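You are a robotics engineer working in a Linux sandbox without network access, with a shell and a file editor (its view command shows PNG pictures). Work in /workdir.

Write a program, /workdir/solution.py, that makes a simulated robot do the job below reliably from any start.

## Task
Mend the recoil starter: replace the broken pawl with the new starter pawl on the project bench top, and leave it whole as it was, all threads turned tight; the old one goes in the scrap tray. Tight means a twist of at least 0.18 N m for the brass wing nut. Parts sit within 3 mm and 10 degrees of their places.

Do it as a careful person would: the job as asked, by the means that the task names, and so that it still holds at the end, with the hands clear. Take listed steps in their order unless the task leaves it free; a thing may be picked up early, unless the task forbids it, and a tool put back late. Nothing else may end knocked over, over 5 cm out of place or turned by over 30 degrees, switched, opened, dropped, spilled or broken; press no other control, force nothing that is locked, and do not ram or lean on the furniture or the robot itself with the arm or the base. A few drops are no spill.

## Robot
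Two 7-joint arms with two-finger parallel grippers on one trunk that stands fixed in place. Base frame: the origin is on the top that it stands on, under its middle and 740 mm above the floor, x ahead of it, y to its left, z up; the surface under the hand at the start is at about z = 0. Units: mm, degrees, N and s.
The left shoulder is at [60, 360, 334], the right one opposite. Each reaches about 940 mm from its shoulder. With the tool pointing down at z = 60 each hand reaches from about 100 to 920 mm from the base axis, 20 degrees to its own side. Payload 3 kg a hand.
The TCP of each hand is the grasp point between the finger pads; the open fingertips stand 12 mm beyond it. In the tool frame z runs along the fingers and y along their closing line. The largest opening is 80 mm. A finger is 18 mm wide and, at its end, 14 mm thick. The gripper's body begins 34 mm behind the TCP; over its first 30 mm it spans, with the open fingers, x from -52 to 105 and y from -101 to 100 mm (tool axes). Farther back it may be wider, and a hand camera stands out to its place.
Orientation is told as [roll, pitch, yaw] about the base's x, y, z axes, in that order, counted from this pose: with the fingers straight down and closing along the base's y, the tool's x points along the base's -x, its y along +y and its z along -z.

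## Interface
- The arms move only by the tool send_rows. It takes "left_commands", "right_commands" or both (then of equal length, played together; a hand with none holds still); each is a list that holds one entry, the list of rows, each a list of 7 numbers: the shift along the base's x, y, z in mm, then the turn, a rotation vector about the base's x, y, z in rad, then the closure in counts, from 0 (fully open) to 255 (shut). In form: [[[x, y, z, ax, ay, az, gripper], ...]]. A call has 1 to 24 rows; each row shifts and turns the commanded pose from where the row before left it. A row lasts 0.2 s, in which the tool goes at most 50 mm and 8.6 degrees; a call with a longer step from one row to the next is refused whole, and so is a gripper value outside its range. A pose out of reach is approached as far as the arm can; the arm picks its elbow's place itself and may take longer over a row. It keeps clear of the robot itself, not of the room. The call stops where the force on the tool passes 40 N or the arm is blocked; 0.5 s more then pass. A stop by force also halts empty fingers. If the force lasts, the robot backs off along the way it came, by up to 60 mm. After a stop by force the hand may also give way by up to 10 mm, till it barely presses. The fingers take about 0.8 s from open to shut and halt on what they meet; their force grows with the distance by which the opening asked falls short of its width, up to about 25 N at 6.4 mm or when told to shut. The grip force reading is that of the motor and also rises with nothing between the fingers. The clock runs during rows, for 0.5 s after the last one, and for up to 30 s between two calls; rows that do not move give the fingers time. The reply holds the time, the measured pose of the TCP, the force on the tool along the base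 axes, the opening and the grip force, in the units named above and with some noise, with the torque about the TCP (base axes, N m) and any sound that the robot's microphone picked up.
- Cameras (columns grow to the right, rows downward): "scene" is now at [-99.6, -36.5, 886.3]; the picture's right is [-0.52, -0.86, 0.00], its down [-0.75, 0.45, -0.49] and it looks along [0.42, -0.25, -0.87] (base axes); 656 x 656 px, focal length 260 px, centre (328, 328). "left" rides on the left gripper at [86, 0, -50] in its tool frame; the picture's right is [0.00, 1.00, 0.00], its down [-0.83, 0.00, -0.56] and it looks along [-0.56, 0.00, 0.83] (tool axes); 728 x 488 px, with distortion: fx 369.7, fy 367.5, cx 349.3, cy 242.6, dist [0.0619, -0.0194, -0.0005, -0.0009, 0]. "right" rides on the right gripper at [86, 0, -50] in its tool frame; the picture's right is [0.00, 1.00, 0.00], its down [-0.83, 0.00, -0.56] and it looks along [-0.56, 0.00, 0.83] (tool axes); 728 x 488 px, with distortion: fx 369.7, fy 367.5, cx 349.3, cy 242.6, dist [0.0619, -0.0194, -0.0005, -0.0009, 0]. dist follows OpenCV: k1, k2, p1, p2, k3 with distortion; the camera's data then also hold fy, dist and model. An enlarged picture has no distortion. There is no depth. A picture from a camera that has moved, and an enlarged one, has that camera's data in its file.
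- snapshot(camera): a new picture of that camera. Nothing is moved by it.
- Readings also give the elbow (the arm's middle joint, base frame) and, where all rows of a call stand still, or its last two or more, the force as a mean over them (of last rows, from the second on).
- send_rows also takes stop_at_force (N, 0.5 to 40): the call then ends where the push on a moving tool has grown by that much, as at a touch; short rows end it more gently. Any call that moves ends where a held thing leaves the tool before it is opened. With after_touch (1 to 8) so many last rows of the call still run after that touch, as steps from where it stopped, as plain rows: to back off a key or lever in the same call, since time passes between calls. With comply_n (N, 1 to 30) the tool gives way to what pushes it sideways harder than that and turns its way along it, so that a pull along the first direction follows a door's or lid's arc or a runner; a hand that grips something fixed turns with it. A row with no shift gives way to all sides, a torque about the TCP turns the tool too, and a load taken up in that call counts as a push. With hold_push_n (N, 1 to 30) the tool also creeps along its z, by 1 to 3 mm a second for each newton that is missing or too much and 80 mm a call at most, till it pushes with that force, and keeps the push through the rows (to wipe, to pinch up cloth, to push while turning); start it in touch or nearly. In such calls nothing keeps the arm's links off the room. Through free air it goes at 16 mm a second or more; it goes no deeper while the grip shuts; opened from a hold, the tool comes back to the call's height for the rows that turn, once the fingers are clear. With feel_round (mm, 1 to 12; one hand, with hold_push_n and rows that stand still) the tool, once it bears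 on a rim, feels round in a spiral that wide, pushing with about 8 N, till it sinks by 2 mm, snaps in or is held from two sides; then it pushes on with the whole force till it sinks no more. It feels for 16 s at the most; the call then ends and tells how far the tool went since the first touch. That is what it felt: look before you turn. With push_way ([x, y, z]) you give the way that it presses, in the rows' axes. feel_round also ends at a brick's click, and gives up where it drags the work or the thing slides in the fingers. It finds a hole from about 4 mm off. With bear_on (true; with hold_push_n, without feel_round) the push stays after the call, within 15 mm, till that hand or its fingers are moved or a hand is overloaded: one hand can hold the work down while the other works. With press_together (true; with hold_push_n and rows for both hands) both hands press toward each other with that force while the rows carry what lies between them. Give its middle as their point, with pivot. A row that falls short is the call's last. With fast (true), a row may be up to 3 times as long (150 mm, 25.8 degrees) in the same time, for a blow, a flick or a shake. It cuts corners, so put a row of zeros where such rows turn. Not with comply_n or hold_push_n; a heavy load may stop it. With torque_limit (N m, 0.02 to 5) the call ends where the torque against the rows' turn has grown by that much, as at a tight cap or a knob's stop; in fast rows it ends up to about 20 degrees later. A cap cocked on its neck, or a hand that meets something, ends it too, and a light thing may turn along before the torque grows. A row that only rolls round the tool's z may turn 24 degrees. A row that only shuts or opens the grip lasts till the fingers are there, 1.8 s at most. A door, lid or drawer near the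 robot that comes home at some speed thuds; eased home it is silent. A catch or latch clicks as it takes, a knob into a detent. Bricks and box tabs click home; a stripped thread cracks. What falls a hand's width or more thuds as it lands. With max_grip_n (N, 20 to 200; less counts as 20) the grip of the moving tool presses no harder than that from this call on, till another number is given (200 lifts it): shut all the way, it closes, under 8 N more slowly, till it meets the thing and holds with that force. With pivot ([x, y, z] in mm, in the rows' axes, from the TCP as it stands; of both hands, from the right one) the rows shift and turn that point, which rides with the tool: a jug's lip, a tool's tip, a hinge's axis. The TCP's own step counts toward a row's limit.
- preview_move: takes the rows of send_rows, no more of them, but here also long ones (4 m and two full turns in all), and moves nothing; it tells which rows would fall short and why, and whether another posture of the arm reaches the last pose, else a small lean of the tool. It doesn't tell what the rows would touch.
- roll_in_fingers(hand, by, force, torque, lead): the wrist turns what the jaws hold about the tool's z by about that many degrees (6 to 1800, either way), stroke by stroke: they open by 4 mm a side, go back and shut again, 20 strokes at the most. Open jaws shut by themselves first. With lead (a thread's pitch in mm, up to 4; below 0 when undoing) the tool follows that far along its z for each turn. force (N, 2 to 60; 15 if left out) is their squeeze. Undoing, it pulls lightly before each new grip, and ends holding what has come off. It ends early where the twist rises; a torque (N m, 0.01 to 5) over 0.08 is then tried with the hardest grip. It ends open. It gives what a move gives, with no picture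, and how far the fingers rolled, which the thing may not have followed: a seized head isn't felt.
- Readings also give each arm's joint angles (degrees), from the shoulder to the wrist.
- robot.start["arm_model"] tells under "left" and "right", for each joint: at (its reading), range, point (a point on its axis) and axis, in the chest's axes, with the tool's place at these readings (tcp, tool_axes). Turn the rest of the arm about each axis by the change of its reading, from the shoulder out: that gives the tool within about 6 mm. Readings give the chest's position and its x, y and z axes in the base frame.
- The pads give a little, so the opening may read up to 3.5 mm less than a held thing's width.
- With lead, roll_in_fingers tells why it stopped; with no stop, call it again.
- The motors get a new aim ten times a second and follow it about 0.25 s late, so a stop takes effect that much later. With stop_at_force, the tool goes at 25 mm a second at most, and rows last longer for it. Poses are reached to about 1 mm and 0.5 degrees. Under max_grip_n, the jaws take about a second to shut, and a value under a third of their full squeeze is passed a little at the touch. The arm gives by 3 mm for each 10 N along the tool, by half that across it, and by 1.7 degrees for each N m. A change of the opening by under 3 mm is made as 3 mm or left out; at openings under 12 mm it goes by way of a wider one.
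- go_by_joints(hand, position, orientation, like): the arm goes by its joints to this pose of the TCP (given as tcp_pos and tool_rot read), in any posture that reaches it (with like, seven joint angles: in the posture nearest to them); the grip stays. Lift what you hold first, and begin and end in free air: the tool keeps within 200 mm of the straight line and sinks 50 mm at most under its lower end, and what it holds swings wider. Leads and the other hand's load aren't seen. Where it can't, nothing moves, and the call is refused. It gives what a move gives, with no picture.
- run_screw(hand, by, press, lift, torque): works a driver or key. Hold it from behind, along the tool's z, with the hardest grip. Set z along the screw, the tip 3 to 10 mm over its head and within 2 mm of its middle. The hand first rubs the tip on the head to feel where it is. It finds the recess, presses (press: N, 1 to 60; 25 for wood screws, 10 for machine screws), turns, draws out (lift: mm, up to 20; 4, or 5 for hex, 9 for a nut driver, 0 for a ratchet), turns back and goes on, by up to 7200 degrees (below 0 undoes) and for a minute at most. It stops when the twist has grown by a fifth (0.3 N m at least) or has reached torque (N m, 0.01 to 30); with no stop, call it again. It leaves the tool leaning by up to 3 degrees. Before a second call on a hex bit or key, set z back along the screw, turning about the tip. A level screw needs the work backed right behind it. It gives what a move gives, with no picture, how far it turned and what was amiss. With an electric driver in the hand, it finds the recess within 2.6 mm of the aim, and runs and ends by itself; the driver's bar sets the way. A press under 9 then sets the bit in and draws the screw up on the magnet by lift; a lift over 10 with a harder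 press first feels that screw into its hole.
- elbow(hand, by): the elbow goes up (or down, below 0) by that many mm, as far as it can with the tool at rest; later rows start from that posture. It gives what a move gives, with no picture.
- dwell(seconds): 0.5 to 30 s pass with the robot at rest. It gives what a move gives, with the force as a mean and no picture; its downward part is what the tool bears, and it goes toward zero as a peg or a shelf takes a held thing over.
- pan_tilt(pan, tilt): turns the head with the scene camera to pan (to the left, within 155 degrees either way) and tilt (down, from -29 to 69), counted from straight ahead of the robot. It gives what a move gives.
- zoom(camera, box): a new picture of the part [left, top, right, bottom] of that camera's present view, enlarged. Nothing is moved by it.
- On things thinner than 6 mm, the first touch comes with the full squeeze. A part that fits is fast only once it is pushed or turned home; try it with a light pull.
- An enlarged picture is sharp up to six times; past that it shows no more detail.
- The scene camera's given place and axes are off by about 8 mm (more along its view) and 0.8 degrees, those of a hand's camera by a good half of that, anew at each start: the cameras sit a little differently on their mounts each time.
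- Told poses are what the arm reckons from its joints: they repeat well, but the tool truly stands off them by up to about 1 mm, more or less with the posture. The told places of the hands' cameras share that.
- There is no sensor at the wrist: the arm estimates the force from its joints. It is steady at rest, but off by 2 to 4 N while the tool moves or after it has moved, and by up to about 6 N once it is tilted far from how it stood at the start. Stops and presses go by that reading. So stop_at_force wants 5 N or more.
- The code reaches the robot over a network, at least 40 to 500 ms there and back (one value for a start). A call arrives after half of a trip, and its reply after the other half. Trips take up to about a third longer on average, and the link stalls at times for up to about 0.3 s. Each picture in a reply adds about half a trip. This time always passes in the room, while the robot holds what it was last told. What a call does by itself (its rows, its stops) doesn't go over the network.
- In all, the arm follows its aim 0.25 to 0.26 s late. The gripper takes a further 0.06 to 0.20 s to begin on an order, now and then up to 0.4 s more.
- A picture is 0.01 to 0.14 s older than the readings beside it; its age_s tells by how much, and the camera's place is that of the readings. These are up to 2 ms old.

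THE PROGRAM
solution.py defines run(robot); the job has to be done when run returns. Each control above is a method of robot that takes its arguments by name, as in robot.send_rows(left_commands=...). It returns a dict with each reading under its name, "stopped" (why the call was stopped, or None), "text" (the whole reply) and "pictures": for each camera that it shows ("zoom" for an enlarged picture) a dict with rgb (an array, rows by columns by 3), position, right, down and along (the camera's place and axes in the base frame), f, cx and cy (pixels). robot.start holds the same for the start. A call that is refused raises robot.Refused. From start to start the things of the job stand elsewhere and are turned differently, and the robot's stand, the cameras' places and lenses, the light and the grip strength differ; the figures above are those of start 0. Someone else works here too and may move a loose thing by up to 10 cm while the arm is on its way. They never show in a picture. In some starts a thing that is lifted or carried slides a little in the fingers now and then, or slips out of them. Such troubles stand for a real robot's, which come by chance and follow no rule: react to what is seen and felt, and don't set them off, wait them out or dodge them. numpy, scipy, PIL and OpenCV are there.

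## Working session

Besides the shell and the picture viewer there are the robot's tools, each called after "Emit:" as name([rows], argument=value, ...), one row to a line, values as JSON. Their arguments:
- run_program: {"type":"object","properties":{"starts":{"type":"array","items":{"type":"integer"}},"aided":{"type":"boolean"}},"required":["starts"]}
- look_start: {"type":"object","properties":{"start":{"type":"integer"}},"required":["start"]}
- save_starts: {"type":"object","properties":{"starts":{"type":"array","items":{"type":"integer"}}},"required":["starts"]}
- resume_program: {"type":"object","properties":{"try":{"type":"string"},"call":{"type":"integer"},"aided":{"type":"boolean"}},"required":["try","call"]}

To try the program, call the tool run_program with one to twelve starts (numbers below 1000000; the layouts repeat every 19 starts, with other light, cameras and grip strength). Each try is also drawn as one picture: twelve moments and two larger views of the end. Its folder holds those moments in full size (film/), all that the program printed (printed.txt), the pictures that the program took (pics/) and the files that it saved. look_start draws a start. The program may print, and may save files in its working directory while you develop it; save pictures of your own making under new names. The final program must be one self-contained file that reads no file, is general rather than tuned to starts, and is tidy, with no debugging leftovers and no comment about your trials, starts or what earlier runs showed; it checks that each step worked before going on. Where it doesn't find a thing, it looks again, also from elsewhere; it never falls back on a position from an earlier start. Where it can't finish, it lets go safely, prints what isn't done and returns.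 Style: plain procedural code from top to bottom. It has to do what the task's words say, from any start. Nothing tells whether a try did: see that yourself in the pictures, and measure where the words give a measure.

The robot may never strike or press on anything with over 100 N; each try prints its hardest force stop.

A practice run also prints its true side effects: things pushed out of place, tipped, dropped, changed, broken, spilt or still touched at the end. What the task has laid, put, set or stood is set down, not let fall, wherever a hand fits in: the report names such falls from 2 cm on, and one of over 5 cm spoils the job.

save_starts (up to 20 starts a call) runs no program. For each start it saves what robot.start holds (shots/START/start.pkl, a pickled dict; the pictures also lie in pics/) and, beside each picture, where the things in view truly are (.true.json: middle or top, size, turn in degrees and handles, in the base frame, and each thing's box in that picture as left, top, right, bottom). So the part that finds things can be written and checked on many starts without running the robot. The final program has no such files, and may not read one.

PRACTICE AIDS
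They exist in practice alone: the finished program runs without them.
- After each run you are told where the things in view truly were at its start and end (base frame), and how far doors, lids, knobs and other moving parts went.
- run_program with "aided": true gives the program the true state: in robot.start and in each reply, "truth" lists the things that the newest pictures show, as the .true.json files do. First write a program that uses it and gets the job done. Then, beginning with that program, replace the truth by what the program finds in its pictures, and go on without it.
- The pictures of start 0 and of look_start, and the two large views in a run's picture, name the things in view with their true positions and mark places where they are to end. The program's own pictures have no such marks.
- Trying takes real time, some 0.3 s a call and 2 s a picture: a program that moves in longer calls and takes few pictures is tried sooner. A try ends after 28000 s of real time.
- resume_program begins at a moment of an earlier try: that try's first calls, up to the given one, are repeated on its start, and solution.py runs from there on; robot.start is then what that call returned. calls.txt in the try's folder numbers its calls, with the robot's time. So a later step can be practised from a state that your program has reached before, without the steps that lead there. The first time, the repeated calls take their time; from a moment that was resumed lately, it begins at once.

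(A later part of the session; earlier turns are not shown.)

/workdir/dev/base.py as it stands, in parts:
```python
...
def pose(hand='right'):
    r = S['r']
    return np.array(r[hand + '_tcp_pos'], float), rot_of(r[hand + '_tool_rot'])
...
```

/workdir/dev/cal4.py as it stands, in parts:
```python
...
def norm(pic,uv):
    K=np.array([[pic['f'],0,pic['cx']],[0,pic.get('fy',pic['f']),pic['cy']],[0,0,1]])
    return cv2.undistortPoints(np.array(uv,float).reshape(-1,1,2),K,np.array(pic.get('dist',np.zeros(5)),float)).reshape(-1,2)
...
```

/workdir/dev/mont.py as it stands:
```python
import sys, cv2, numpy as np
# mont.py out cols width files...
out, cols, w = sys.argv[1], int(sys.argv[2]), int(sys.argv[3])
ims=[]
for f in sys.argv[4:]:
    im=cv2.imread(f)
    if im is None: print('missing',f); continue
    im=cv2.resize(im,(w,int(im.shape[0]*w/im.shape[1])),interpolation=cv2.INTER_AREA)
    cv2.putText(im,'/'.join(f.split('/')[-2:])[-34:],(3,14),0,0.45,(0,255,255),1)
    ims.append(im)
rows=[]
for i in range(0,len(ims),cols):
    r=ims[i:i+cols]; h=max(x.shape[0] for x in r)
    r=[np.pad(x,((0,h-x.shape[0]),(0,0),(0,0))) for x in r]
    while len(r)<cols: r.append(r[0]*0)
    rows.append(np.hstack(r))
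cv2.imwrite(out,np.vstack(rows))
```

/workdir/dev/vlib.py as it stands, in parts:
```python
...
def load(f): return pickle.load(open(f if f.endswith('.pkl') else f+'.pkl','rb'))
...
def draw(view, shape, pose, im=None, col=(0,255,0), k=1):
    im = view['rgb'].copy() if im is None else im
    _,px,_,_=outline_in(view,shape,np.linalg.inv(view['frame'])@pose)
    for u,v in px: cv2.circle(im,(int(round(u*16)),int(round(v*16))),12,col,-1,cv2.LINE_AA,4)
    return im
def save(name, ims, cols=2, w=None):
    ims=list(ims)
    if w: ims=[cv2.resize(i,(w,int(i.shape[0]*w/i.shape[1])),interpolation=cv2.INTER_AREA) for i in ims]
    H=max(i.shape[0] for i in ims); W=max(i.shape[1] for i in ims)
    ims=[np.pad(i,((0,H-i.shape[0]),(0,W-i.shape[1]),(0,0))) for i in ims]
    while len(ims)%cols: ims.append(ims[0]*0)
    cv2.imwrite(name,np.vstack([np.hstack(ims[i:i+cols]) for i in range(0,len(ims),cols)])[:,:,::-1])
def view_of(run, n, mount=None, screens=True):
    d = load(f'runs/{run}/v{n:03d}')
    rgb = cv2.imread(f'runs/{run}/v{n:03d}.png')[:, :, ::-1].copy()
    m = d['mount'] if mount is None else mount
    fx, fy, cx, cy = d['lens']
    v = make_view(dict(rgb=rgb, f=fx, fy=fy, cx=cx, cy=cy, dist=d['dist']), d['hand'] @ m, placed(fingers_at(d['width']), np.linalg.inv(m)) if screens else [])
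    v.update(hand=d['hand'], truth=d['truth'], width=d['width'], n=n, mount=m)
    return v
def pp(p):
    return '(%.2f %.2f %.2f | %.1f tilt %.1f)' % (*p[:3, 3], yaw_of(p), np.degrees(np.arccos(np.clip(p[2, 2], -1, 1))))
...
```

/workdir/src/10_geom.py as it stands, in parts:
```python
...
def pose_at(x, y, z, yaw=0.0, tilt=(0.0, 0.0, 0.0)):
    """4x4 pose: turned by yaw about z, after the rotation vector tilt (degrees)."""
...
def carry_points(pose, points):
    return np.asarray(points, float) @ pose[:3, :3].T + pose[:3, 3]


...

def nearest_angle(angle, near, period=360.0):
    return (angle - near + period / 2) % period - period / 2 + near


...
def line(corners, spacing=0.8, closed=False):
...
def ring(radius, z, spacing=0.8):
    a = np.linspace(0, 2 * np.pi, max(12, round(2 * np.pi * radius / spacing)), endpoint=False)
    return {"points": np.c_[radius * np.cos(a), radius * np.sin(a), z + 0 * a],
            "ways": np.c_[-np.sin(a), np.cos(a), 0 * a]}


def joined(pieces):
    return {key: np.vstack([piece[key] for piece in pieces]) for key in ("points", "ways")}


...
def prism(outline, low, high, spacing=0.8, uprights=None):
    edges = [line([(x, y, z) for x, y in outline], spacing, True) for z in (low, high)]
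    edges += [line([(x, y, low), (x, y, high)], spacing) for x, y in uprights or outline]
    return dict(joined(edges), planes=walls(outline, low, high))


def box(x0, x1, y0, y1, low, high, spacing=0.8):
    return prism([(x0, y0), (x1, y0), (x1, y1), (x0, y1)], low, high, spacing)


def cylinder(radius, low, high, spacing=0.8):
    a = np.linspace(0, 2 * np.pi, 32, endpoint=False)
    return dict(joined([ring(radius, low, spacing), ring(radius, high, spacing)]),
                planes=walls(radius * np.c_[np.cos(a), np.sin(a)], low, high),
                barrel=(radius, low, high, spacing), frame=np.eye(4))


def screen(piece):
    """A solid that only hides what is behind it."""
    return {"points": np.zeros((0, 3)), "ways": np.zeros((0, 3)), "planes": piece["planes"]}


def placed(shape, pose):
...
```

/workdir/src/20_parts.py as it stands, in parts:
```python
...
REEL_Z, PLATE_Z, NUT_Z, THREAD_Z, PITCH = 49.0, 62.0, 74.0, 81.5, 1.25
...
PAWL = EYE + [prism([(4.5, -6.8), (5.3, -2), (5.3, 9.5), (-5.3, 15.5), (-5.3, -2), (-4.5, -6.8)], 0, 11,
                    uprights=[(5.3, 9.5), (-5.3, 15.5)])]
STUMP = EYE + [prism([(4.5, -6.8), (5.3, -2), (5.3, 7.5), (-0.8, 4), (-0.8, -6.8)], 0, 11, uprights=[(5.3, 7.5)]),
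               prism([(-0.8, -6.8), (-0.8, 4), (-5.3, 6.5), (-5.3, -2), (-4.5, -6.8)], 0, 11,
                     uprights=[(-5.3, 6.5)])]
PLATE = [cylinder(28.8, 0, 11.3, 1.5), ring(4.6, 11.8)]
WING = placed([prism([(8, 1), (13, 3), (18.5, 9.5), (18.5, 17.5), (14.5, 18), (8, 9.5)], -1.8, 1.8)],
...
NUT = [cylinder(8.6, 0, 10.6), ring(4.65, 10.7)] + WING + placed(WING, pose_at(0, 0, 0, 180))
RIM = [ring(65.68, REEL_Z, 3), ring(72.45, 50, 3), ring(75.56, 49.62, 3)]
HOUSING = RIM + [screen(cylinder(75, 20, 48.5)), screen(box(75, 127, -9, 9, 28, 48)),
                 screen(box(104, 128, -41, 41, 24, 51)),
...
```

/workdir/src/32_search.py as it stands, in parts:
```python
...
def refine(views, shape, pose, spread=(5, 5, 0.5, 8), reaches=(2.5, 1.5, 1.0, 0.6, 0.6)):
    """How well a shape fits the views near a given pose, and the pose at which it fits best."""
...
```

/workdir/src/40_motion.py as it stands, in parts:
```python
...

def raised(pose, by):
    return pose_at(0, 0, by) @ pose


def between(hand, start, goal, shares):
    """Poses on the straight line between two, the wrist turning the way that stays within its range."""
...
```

View /tmp/m.png

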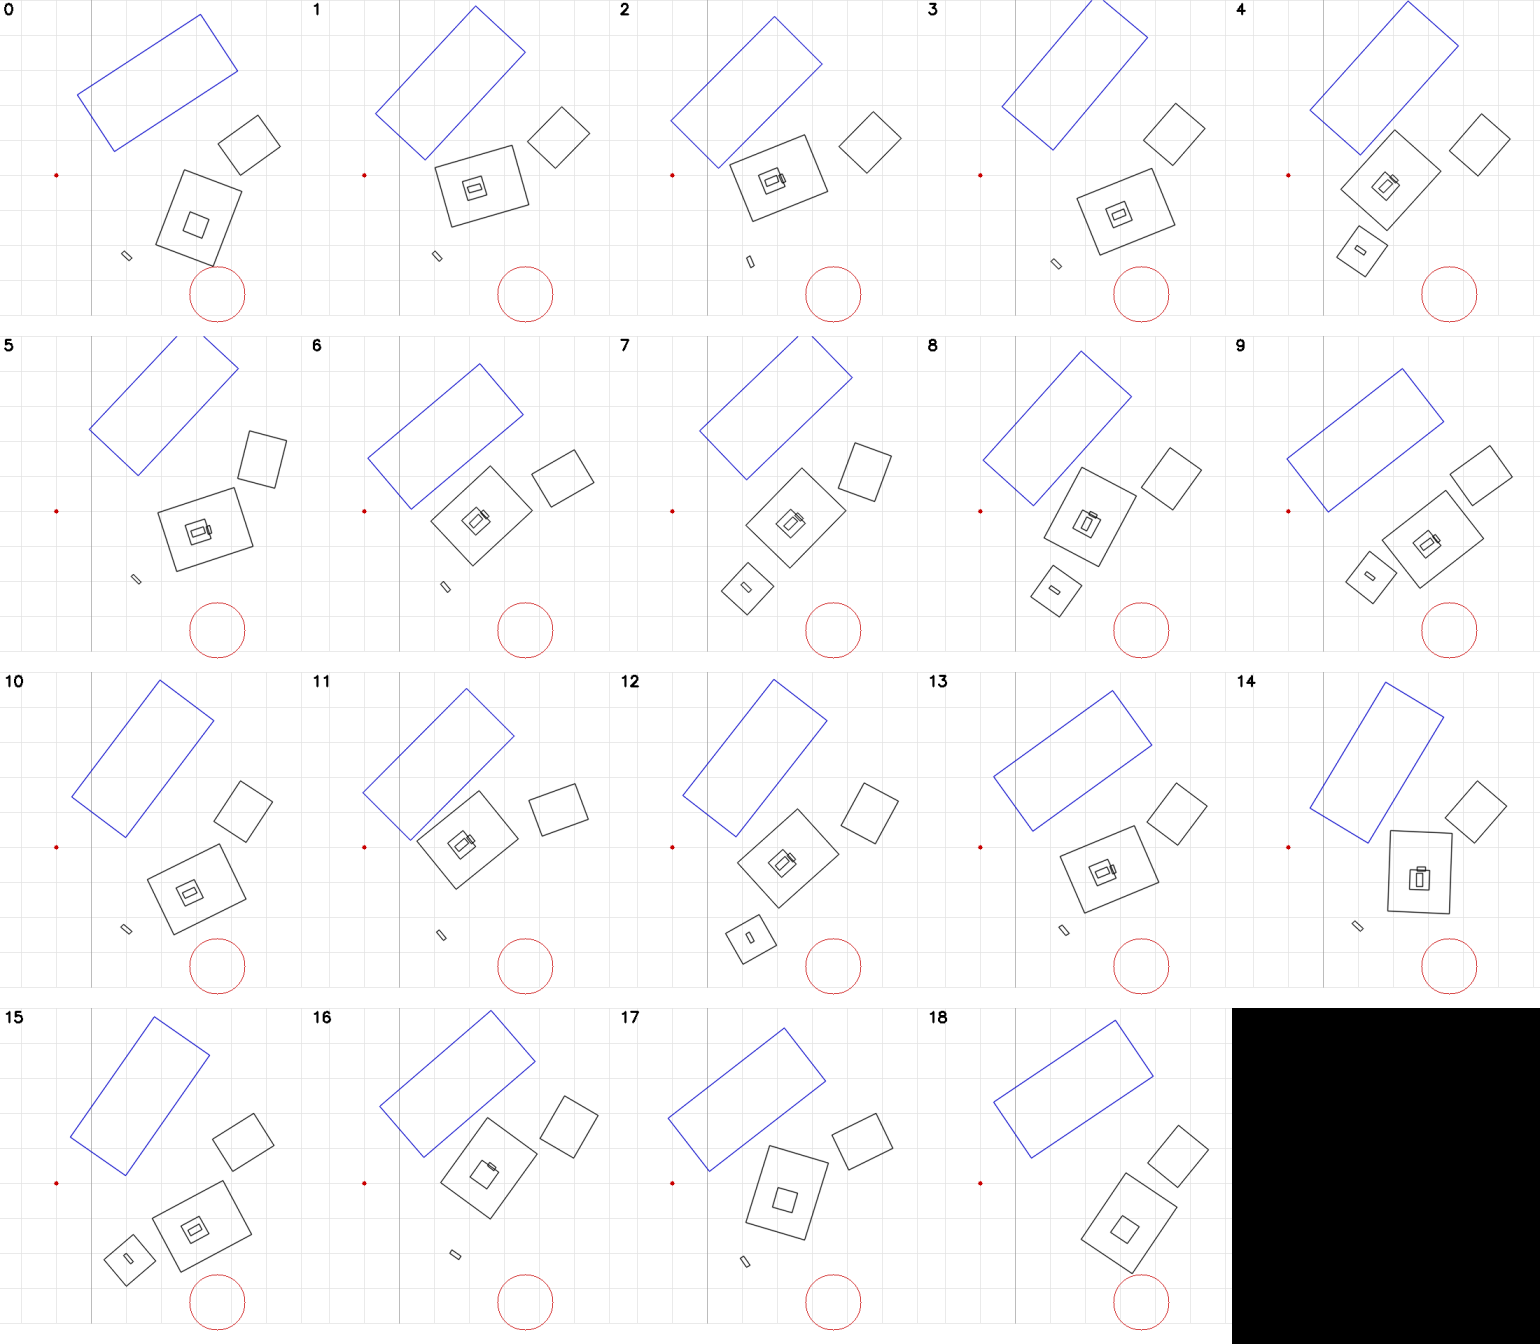

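```bash
cd /workdir && awk '/===== close_starter/,/screw_nut_down/' runs/020_start35/log.txt | cut -c1-150 | head -70
```

```text
===== close_starter after call 146
> put_on guide plate (0.0 0.0 62.0|0.0 t0.0) -60
  > pick_up left guide plate
    send#147 l 16 t 312.1 [319.5, -29.1, 50.2] [0.0, 0.0, -84.9] F [-0.1, -1.0, 1.6] Tz 0.1 w 79.5 q3 8.3 el [182.0, 215.0, 600.1] 
    > see_part left guide plate
      look v34 left (319.5 -29.1 50.2|-84.9 t0.0)
      < locate v34 PLATE (320.2 -30.4 -0.4|-10.7 t0.4) 12 0.00 = [0.87 (318.7 -31.1 -0.6|-10.8 t0.4)] 
    < see_part  = True 
    > close_on left guide plate (318.7 -31.1 -0.6|-10.8 t0.4) (318.6 -31.0 14.4|-85.0 t0.0)
      send#149 l 2 t 313.7 [318.8, -30.8, 25.9] [0.0, 0.0, -84.9] F [0.7, -0.6, 1.6] Tz 0.12 w 79.5 q3 6.8 el [194.0, 199.0, 585.0] 
        send#150 l 9 t 316.2 [319.3, -31.3, 14.7] [0.0, 0.0, -84.9] F [0.6, -1.5, 0.4] Tz 0.18 w 79.5 q3 6.0 el [198.0, 192.0, 578.1] 
      < lower left 14.39 = 0.31 
      send#151 l 1 t 318.1 [319.3, -31.2, 14.8] [-0.1, 0.0, -84.9] F [0.9, -1.5, 0.7] Tz 0.17 w 55.8 q3 6.1 el [199.1, 191.8, 578.2] 
    < close_on  = True 
    send#152 l 2 t 319.3 [319.2, -31.8, 29.4] [-0.1, 0.0, -84.9] F [0.1, 0.2, -0.6] Tz -0.12 w 55.8 q3 7.2 el [193.1, 201.1, 587.0] 
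          TRUTH guide plate [319.0, -31.0, 21.0] -10.0 0
    > see_held left
      look v35 left (319.2 -31.8 29.4|-84.9 t0.1)
        refine [v35] PLATE (318.6 -31.7 14.0|-10.8 t0.4) -> 0.79 (319.0 -32.0 13.9|-10.8 t0.7)
    < see_held  = True (0.2 -0.2 -15.5|74.1 t0.7)
  send#154 l 15 t 323.5 [423.9, -243.7, 105.2] [0.4, -0.1, -60.3] F [1.4, -1.1, 0.3] Tz 0.07 w 55.4 q3 4.3 el [212.1, 128.9, 508.2] 
        TRUTH guide plate [425.0, -245.0, 96.0] 15.0 0
  > see_starter 
    look v36 left (423.9 -243.7 105.2|-60.3 t0.4)
    < locate v36 RIM (424.0 -244.4 -0.0|-35.4 t0.0) 14 0 = [0.93 (423.7 -244.5 -0.1|-35.4 t0.0)] 
    < locate v36 HOUSING (423.7 -244.5 -0.1|-35.4 t0.0) 2 8 = [0.90 (423.6 -244.5 -0.1|-35.6 t0.0)] 
      refine [v36] shape (423.6 -244.5 -0.1|-35.6 t0.0) -> 0.80 (423.7 -244.5 -0.1|-35.6 t0.0)
  < see_starter  = v36 (423.7 -244.5 -0.1|-35.6 t0.0)
  send#156 l 2 t 325.2 [423.5, -244.2, 98.3] [-0.3, 0.1, -59.8] F [1.0, -0.9, 1.0] Tz 0.02 w 55.4 q3 4.7 el [213.8, 127.9, 503.9] 
        TRUTH guide plate [425.0, -246.0, 89.0] 15.0 0
  > see_held left
    look v37 left (423.5 -244.2 98.3|-59.8 t0.3)
      refine [v37] PLATE (423.4 -244.5 82.8|14.3 t0.6) -> 0.63 (424.0 -245.6 82.6|14.3 t2.2)
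  < see_held  = True (1.5 -0.2 -15.7|74.1 t2.3)
  send#158 l 6 t 327.7 [423.9, -243.5, 97.1] [-0.3, 0.1, -59.8] F [0.4, -0.7, 0.0] Tz 0.13 w 55.4 q3 4.7 el [214.9, 128.0, 504.2] 
  send#159 l 6 t 329.6 [422.9, -242.8, 96.4] [0.4, 0.0, -60.2] F [0.9, -1.0, -0.1] Tz 0.14 w 55.4 q3 4.4 el [213.0, 127.0, 503.9] 
  send#160 l 7 t 331.8 [422.9, -243.7, 97.0] [0.0, -0.3, -59.7] F [-0.3, -0.3, 0.0] Tz 0.15 w 55.4 q3 4.6 el [213.9, 127.9, 505.0] 
  send#161 l 6 t 333.8 [422.9, -243.4, 96.4] [0.0, 0.4, -60.3] F [0.7, -1.2, -0.5] Tz 0.18 w 55.4 q3 4.7 el [213.9, 127.1, 502.9] 
  send#162 l 7 t 335.9 [423.4, -243.1, 96.7] [0.0, -0.3, -60.3] F [0.0, -1.2, 0.5] Tz 0.03 w 55.4 q3 4.8 el [214.0, 128.0, 505.0] 
    send#163 l 16 t 338.1 [423.5, -243.3, 92.8] [0.0, -0.3, -60.3] F [-0.6, -0.3, 1.1] Tz 0.0 w 55.4 q3 4.8 el [215.0, 127.2, 503.1] !! stopped in row
          TRUTH guide plate [425.0, -245.0, 83.0] 15.0 0
    send#164 l 13 t 339.6 [423.4, -243.1, 92.5] [0.0, -0.3, -60.3] F [-0.1, 0.3, 1.2] Tz -0.03 w 55.4 q3 4.8 el [215.0, 127.2, 503.1] !! stopped in ro
    send#165 l 13 t 341.3 [423.3, -243.1, 92.4] [0.0, -0.3, -60.3] F [-0.7, -0.6, 1.0] Tz 0.0 w 55.4 q3 4.8 el [215.0, 127.2, 503.1] !! stopped in row
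  < lower left 76.15 = 16.25 
  send#166 l 2 t 342.4 [423.5, -243.2, 111.4] [0.0, -0.3, -60.3] F [0.7, -0.5, 0.3] Tz -0.15 w 55.4 q3 5.1 el [212.1, 132.1, 511.9] 
        TRUTH guide plate [425.0, -245.0, 102.0] 15.0 0
  send#167 l 4 t 344.0 [423.4, -243.3, 104.9] [0.0, 0.1, -59.8] F [0.7, -0.2, 0.0] Tz 0.23 w 55.4 q3 5.0 el [214.0, 130.0, 507.9] 
        TRUTH guide plate [425.0, -245.0, 96.0] 15.0 0
  > see_starter 
    look v38 left (423.4 -243.3 104.9|-59.8 t0.1)
    < locate v38 RIM (423.7 -244.5 -0.1|-35.6 t0.0) 14 0 = [0.93 (423.6 -244.2 -0.2|-35.6 t0.0)] 
    < locate v38 HOUSING (423.6 -244.2 -0.2|-35.6 t0.0) 2 8 = [0.90 (423.6 -244.2 -0.2|-35.5 t0.0)] 
      refine [v38] shape (423.6 -244.2 -0.2|-35.5 t0.0) -> 0.80 (423.6 -244.2 -0.1|-35.5 t0.0)
  < see_starter  = v38 (423.6 -244.2 -0.1|-35.5 t0.0)
  send#169 l 2 t 345.7 [422.7, -243.1, 98.9] [0.0, 0.1, -59.8] F [1.2, -0.2, 1.0] Tz 0.19 w 55.4 q3 5.0 el [213.9, 129.0, 505.0] 
        TRUTH guide plate [424.0, -245.0, 90.0] 15.0 0
  > see_held left
    look v39 left (422.7 -243.1 98.9|-59.8 t0.1)
      refine [v39] PLATE (423.3 -244.5 83.2|14.3 t2.2) -> 0.65 (423.5 -244.9 82.8|14.3 t2.5)
  < see_held  = True (2.0 -0.2 -16.0|74.1 t2.6)
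  send#171 l 6 t 348.2 [423.1, -242.5, 96.8] [-0.1, 2.4, -59.9] F [0.1, -0.8, 0.9] Tz 0.19 w 55.4 q3 5.1 el [215.9, 125.1, 499.1] 
        TRUTH guide plate [424.0, -244.0, 87.0] 15.0 2
  send#172 l 7 t 350.3 [422.8, -243.3, 97.1] [0.0, 2.8, -60.2] F [0.6, 0.0, 0.6] Tz 0.06 w 55.4 q3 5.1 el [217.0, 125.0, 497.9] 
  send#173 l 6 t 352.3 [423.3, -243.3, 96.7] [0.0, 2.8, -60.2] F [0.5, -0.6, -0.4] Tz 0.1 w 55.4 q3 5.2 el [217.0, 125.0, 496.9] 
  send#174 l 7 t 354.4 [423.1, -243.1, 96.8] [0.0, 2.8, -59.7] F [0.9, -1.6, 0.4] Tz 0.06 w 55.4 q3 5.1 el [216.9, 125.1, 498.0] 
    send#175 l 16 t 358.7 [423.2, -242.9, 77.3] [0.0, 2.8, -59.7] F [1.1, -0.5, 1.1] Tz 0.09 w 55.4 q3 5.1 el [220.1, 120.0, 487.9] !! stopped in row 
          TRUTH guide plate [424.0, -245.0, 68.0] 15.0 3
  < lower left 76.48 = 0.82 
  > let_go left
    send#176 l 1 t 360.1 [423.2, -242.9, 77.3] [0.0, 2.8, -59.7] F [1.4, -0.8, 0.9] Tz 0.08 w 79.5 q3 5.1 el [220.1, 120.0, 487.9] 
```

```bash
cd /workdir && for s in 19 22 33 34 35; do echo == $s; grep -B1 "< see_held" runs/020_start$s/log.txt | grep -v "^--" | sed 's/^ *//' | paste - - | sed -E 's/refine \[(v[0-9]+)\] ([A-Z]+) .*-> ([0-9.]+) .*= True/\1 \2 \3/' | cut -c1-100; done
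```

```text
== 19
v22 NUT 0.73 (0.2 0.0 -16.6|-0.1 t0.5)
v24 PLATE 0.89 (1.0 -0.0 -15.5|64.3 t0.6)
v28 STUMP 0.89 (0.4 4.6 -18.9|-0.0 t1.1)
v30 PAWL 0.89 (2.1 0.0 -15.7|-11.6 t1.2)
v32 PAWL 0.88 (2.3 0.1 -15.9|-11.5 t1.2)
v34 PLATE 0.85 (-0.5 0.0 -15.3|88.5 t0.4)
v36 PLATE 0.87 (-0.6 0.1 -15.3|88.5 t0.4)
v38 NUT 0.72 (-1.1 -0.0 -15.4|-0.3 t1.0)
v51 NUT 0.70 (-0.9 -0.0 -15.2|-0.9 t1.3)
v53 NUT 0.82 (-1.2 -0.0 -15.1|-0.1 t0.3)
v74 STUMP 0.85 (-1.9 3.1 -17.5|-0.9 t1.4)
v75 STUMP 0.85 (-2.0 3.0 -17.4|-1.2 t1.5)
== 22
v23 NUT 0.71 (-0.3 -0.3 -14.9|-1.0 t0.7)
v25 PLATE 0.83 (-0.1 -0.3 -15.2|16.9 t0.4)
v29 STUMP 0.89 (0.4 4.3 -18.3|-0.3 t1.5)
v31 PAWL 0.92 (3.5 -0.4 -16.0|-9.6 t0.8)
v33 PAWL 0.85 (4.1 -0.2 -16.3|-8.5 t1.3)
v35 PLATE 0.83 (0.6 -0.5 -14.6|41.4 t0.4)
v37 PLATE 0.86 (0.0 -0.3 -14.6|41.4 t0.6)
v39 NUT 0.73 (-1.1 -0.2 -15.5|-0.6 t0.5)
v41 NUT 0.80 (-1.1 -0.2 -15.4|-0.4 t1.2)
v62 STUMP 0.87 (0.2 4.5 -18.6|0.1 t1.1)
v63 STUMP 0.87 (0.8 4.6 -19.0|0.3 t0.6)
== 33
v24 NUT 0.45 (-1.1 -0.0 -16.4|-179.3 t1.3)
v26 PLATE 0.88 (1.2 -0.2 -16.3|82.6 t0.8)
v30 STUMP 0.85 (4.7 4.5 -19.2|-12.5 t1.6)
v32 PAWL 0.91 (3.4 -0.2 -15.8|-11.6 t0.6)
v34 PAWL 0.83 (3.0 -0.3 -15.4|-11.8 t0.3)
v36 PAWL 0.88 (2.7 -0.5 -15.0|-12.5 t1.0)
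v38 PLATE 0.87 (-1.0 -0.1 -14.8|108.9 t0.6)
v40 PLATE 0.90 (-1.0 -0.0 -14.7|108.9 t0.7)
v42 NUT 0.75 (-0.7 0.0 -15.5|179.8 t1.1)
v44 NUT 0.52 (-1.4 -0.0 -17.1|-179.3 t1.5)
v65 STUMP 0.85 (0.2 -4.6 -19.0|179.3 t1.4)
v66 STUMP 0.92 (0.5 -4.6 -19.2|179.1 t1.4)
== 34
v23 NUT 0.67 (-0.3 -0.0 -16.6|-0.4 t0.9)
v25 PLATE 0.88 (0.5 -0.1 -14.7|22.9 t0.9)
v29 STUMP 0.85 (0.4 4.7 -19.0|-0.9 t1.4)
v31 PAWL 0.79 (2.8 -0.1 -15.8|-10.9 t0.5)
v33 PAWL 0.78 (3.4 -0.0 -16.1|-11.3 t0.4)
v35 PLATE 0.83 (-0.3 -0.0 -14.7|48.8 t0.5)
v37 PLATE 0.83 (-0.5 0.0 -14.6|48.8 t0.4)
v39 NUT 0.68 (-0.3 -0.0 -15.9|-0.5 t0.8)
v41 NUT 0.71 (-0.3 0.0 -15.8|0.2 t0.8)
v62 STUMP 0.34 (-0.3 3.1 -18.6|3.3 t2.5)
v63 STUMP 0.31 (-0.2 2.8 -18.7|4.7 t2.6)
== 35
v23 NUT 0.65 (-0.5 -0.0 -14.7|0.9 t0.8)
v25 PLATE 0.82 (0.1 -0.0 -15.6|49.4 t0.4)
v29 STUMP 0.80 (0.7 4.6 -18.8|-0.1 t1.2)
v31 PAWL 0.83 (2.1 -0.2 -16.0|-11.7 t0.9)
v33 PAWL 0.83 (1.8 -0.2 -15.8|-11.1 t1.1)
v35 PLATE 0.79 (0.2 -0.2 -15.5|74.1 t0.7)
v37 PLATE 0.63 (1.5 -0.2 -15.7|74.1 t2.3)
v39 PLATE 0.65 (2.0 -0.2 -16.0|74.1 t2.6)
v41 NUT 0.68 (-0.4 -0.1 -15.7|-0.2 t0.8)
v43 NUT 0.76 (-0.6 -0.1 -17.0|-0.6 t0.4)
v65 STUMP 0.83 (-0.9 5.3 -16.5|-2.2 t2.3)
v66 STUMP 0.86 (-1.5 5.4 -15.9|-2.3 t2.0)
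```

```bash
cd /workdir && grep -n "look v" runs/020_start34/log.txt | sed -n '8,9p;24,32p' | cut -c1-90; python dev/mont.py /tmp/m.png 3 520 runs/020_start34/v00{7,8}.png runs/020_start34/v02{6,7}.png runs/020_start34/v032.png runs/020_start34/v038.png runs/020_start35/v037.png runs/020_start33/v044.png runs/020_start34/v061.png
```

```text
42:  look v8 left (217.6 -85.1 190.4|-49.7 t0.4)
50:    look v9 left (266.8 -296.9 134.9|-49.8 t0.3)
330:    look v24 left (267.1 -296.8 124.6|-85.1 t0.2)
350:      look v25 left (270.2 -30.9 26.2|-59.6 t0.2)
366:  look v26 left (265.9 -296.6 122.0|-152.2 t0.4)
371:look v27 left (265.9 -296.6 122.0|-152.2 t0.4)
380:    look v28 left (276.6 -325.8 115.4|-62.4 t0.1)
400:      look v29 left (316.6 28.2 30.0|-60.1 t0.4)
417:      look v30 left (183.0 -104.8 62.4|-39.3 t0.1)
430:      look v31 left (182.1 -105.4 42.6|-38.1 t0.1)
437:    look v32 left (279.7 -321.2 105.0|-51.0 t0.6)
```

View /tmp/m.png

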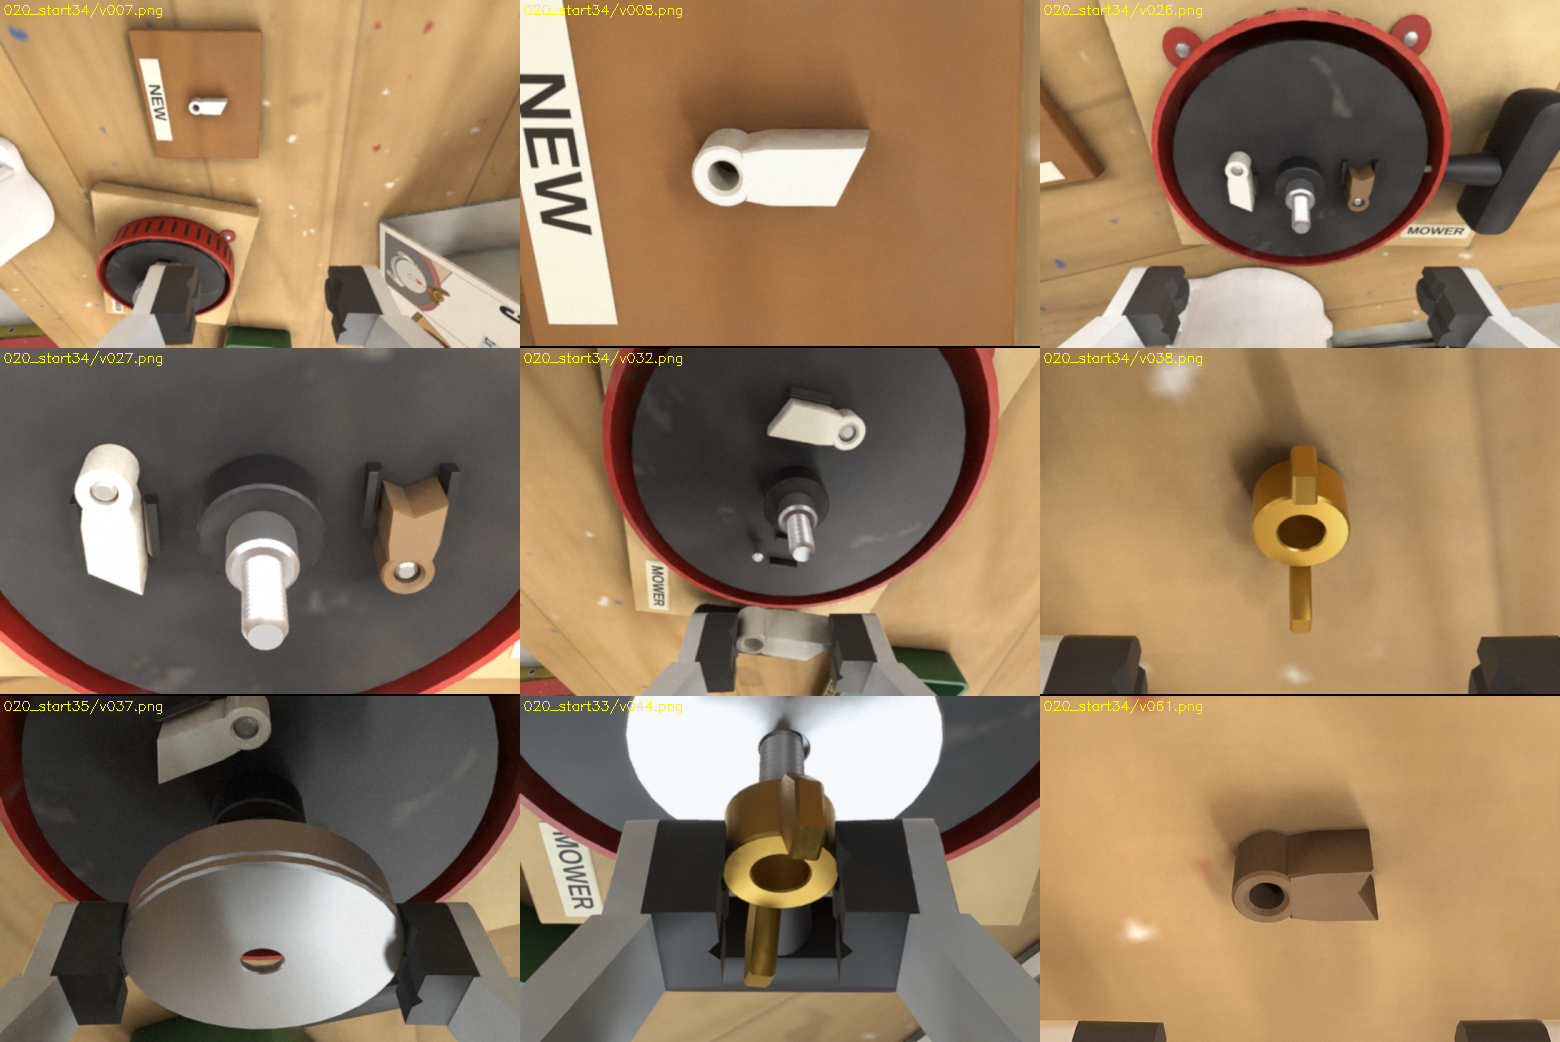

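```bash
cd /workdir && cat > dev/q4.py <<'E'
exec(open('/workdir/dev/vlib.py').read())
ims=[]
for run,n in (('020_start35',35),('020_start35',37),('020_start33',38),('020_start22',35)):
    v=view_of(run,n); j=load(f'runs/{run}/v{n:03d}'); h=j['job']['held']['left']
    s,p=refine([v],PLATE,v['hand']@h[1],(3,3,1.5,8,4,4),(4,2.5,1.5,1,.6,.6))
    print(s,pp(np.linalg.inv(v['hand'])@p))
    im=draw(v,PLATE,p)
    ims.append(cv2.resize(im[100:488,130:600],None,fx=1.6,fy=1.6,interpolation=cv2.INTER_CUBIC))
save('/tmp/m.png',ims,2)
E
python dev/q4.py
```

```text
0.7876929822972789 (0.22 -0.19 -15.50 | 74.1 tilt 0.7)
0.6318487344284749 (1.49 -0.18 -15.73 | 74.1 tilt 2.3)
0.8748638000278358 (-0.96 -0.12 -14.75 | 108.9 tilt 0.6)
0.8323397251235483 (0.57 -0.48 -14.65 | 41.4 tilt 0.4)
```

View /tmp/m.png

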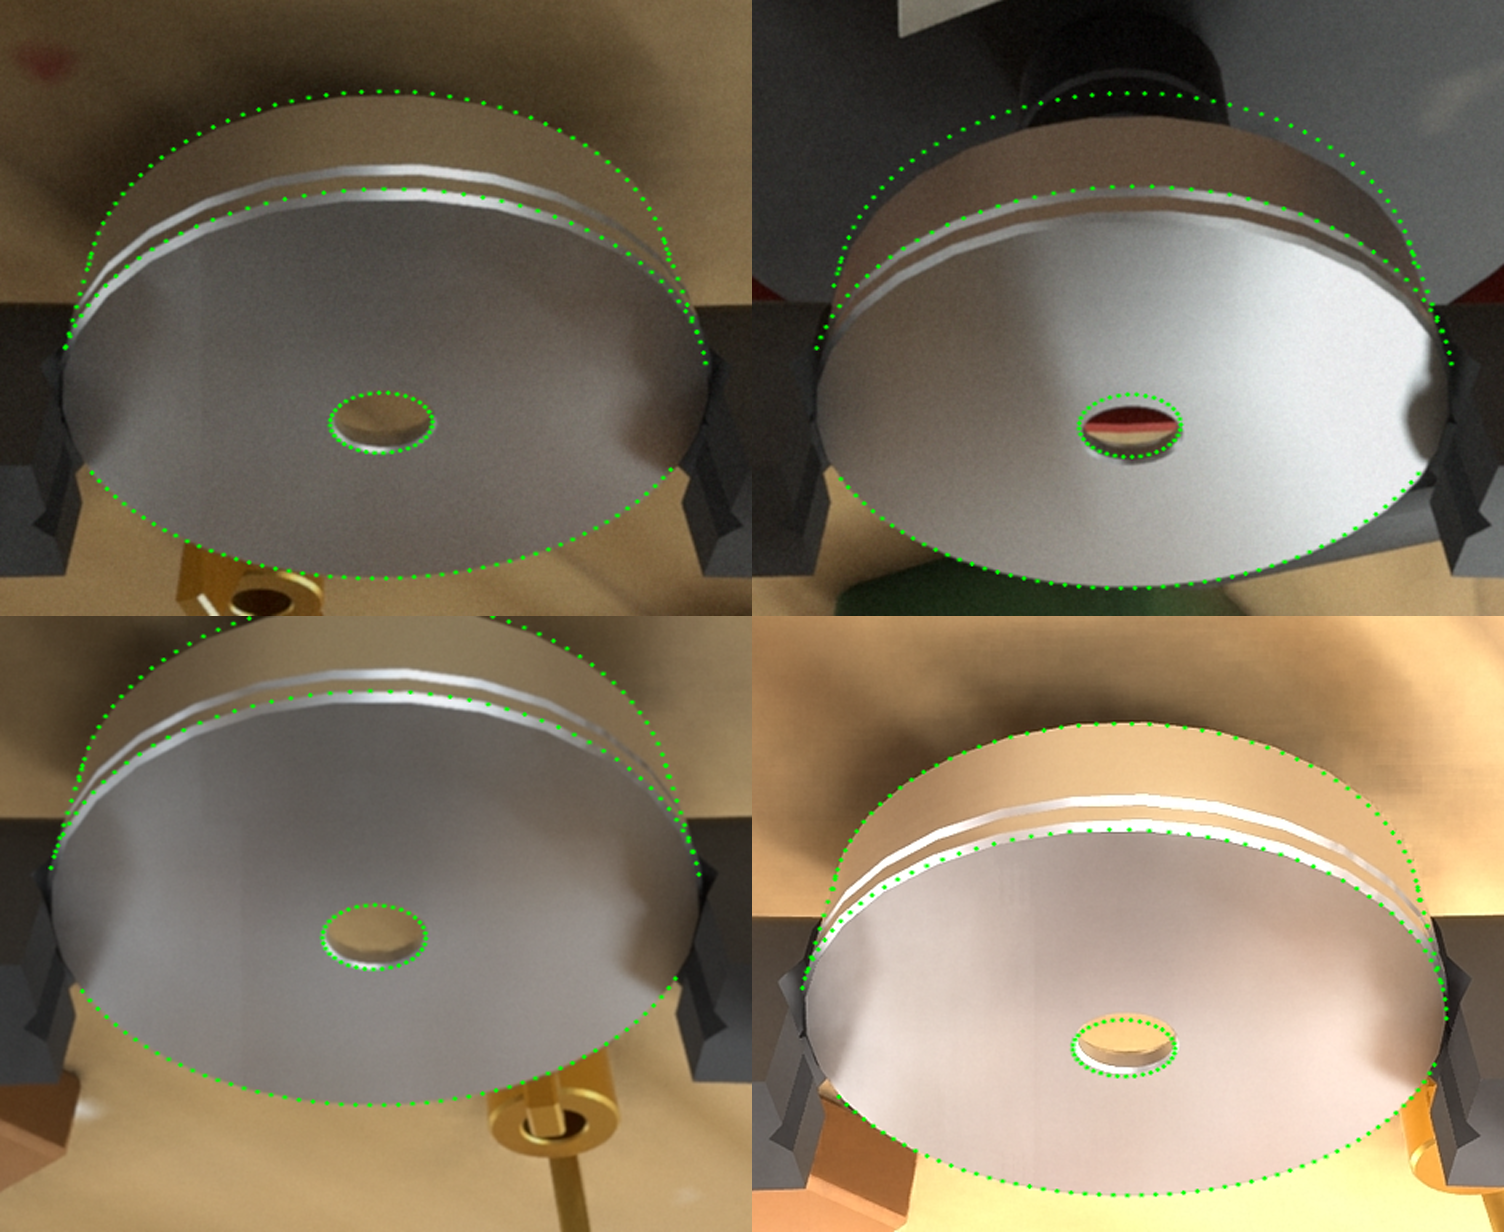

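```bash
cd /workdir && cp -r src /tmp/src_before && python - <<'E'
import re
p='src/20_parts.py'; s=open(p).read()
s=s.replace("PLATE = [cylinder(28.8, 0, 11.3, 1.5), ring(4.6, 11.8)]","PLATE = [cylinder(28.8, 0, 11.3, 1.5), ring(28.8, 8.4, 1.5), ring(4.6, 11.8)]")
s=s[:s.index("HOUSING = RIM")]+'''BOARD = [(-92.5, -87.6), (136.6, -87.6), (136.6, 87.6), (-92.5, 87.6)]
HOUSING = RIM + [line([(x, y, 19.1) for x, y in BOARD], 4, True), screen(prism(BOARD, 0, 19)),
                 screen(cylinder(75, 20, 48.5)), screen(box(75, 127, -9, 9, 28, 48)),
                 screen(box(104, 128, -41, 41, 24, 51))]
for lug in (-57.8, 57.7), (57.8, 57.7), (57.8, -57.7):
    HOUSING += placed([ring(10.1, 21.5, 1.5)], pose_at(*lug, 0))
SPINDLE = [cylinder(12.95, REEL_Z, 60.5, 1.5), cylinder(7, 61, 70), cylinder(3.9, 70, 85.5), ring(2.95, 88.1)]
PIN_AND_RIBS = (placed([cylinder(2.5, 0, 9)], pose_at(0, -10, 0))
                + [box(x, x + 2.9, -3, 10.7, 0, 3.9, 1.5) for x in (-9.2, 6.3)])
TRAY = [line([(side * x, end * y, 30) for side, end in ((1, 1), (-1, 1), (-1, -1), (1, -1))], 3, True)
        for x, y in ((70, 55), (65, 50))]

# What a loose part may come to lie on: its height, and from and to what distance from the stud it is found.
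LEVELS = [(0, 70, np.inf), (12, 70, np.inf), (20, 70, 170), (REEL_Z, 0, 80), (61, 0, 45), (NUT_Z, 0, 35),
          (THREAD_Z, 0, 8)]
UPRIGHT = (0, 0, 0)
PAWL_RESTS = [UPRIGHT, (0, 90, 0), (0, -90, 0), (0, 180, 0)]
NUT_RESTS = [UPRIGHT, (88, 17, -17), (88, -17, 17), (133, 0, 0)]

# grasp: the hand's pose on the part; across: the part's width there; opening: the jaws' on the way to it;
# period: the turn after which it looks the same (0: any); lift: how far it rises to clear its pin or stud;
# rests: the ways in which it can lie, as rotation vectors.
PARTS = {
    "wing nut": dict(shape=NUT, size=20, grasp=pose_at(0, 0, 15.5), across=17.2, opening=48, period=180,
                     lift=16, rests=NUT_RESTS),
    "guide plate": dict(shape=PLATE, size=31, grasp=pose_at(0, 0, 15), across=57.5, opening=80, period=0,
                        lift=19, rests=[UPRIGHT, (20, 0, 0)]),
    "broken pawl": dict(shape=STUMP, size=17, grasp=pose_at(0, -4, 18.3), across=22.2, opening=36, period=360,
                        lift=13, rests=PAWL_RESTS),
    "new pawl": dict(shape=PAWL, size=17, grasp=pose_at(-2.1, 0, 15, 11.7), across=30.8, opening=44, period=360,
                     lift=13, rests=PAWL_RESTS),
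    "sound pawl": dict(shape=PAWL),
}


def points_of(name, pose):
    return carry_points(pose, joined(PARTS[name]["shape"])["points"])


def middle_of(name, pose):
    return points_of(name, pose).mean(0)
'''
open(p,'w').write(s)
p='src/10_geom.py'; s=open(p).read()
s=s.replace('''def nearest_angle(''','''def tilt_of(pose):
    return np.degrees(np.arccos(np.clip(pose[2, 2], -1, 1)))


def raised(pose, by):
    return pose_at(0, 0, by) @ pose


def nearest_angle(''')
open(p,'w').write(s)
p='src/40_motion.py'; s=open(p).read()
s=s.replace('''def raised(pose, by):
    return pose_at(0, 0, by) @ pose


''','')
open(p,'w').write(s)
E
cat > dev/rest.py <<'E'
exec(open('/workdir/dev/vlib.py').read())
from scipy.spatial import ConvexHull
# stable rests of the nut from its hull and a rough centre of mass
P=points_of('wing nut',np.eye(4))
hub=np.pi*(8.6**2-4.2**2)*10.6
poly=np.array([(8,1),(13,3),(18.5,9.5),(18.5,17.5),(14.5,18),(8,9.5)])
x,y=poly.T; cr=x*np.roll(y,-1)-np.roll(x,-1)*y; A=cr.sum()/2; cz=((y+np.roll(y,-1))*cr).sum()/6/A
com=np.array([0,0,(hub*5.3+2*A*3.6*cz)/(hub+2*A*3.6)]); print(com)
g=np.random.default_rng(0); res={}
for _ in range(400):
    d=g.normal(size=3); d/=np.linalg.norm(d)
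    h=lambda d:((P-com)@d).max()
    st=.08
    for it in range(1500):
        e=d+st*g.normal(size=3)*g.random(); e/=np.linalg.norm(e)
        if h(e)<h(d): d=e
    k=tuple(np.round(np.abs(d[:2]),1))+(round(d[2],1),); res.setdefault(k,[]).append((h(d),d))
for k,v in sorted(res.items(),key=lambda a:-len(a[1]))[:8]: print(k,len(v),round(v[0][0],2),v[0][1])
for r in NUT_RESTS: print(r,-pose_at(0,0,0,0,r)[2,:3])
E
python dev/rest.py
```

```text
[0.   0.   6.69]
(np.float64(0.0), np.float64(0.0), np.float64(-1.0)) 111 6.69 [ 0. -0. -1.]
(np.float64(0.3), np.float64(0.9), np.float64(0.0)) 96 8.59 [-0.32  0.95  0.  ]
(np.float64(0.0), np.float64(0.7), np.float64(0.7)) 86 8.97 [-0.   -0.73  0.68]
(np.float64(0.2), np.float64(1.0), np.float64(0.0)) 36 8.59 [0.23 0.97 0.  ]
(np.float64(0.1), np.float64(1.0), np.float64(0.0)) 35 8.59 [-0.14  0.99  0.  ]
(np.float64(0.0), np.float64(0.0), np.float64(1.0)) 20 11.32 [0. 0. 1.]
(np.float64(0.0), np.float64(1.0), np.float64(0.0)) 15 8.59 [-0.05  1.    0.  ]
(np.float64(0.3), np.float64(1.0), np.float64(0.0)) 1 8.59 [ 0.31 -0.95  0.  ]
(0, 0, 0) [-0. -0. -1.]
(88, 17, -17) [ 0.37 -0.93 -0.01]
(88, -17, 17) [-0.37 -0.93 -0.01]
(133, 0, 0) [-0.   -0.73  0.68]
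```

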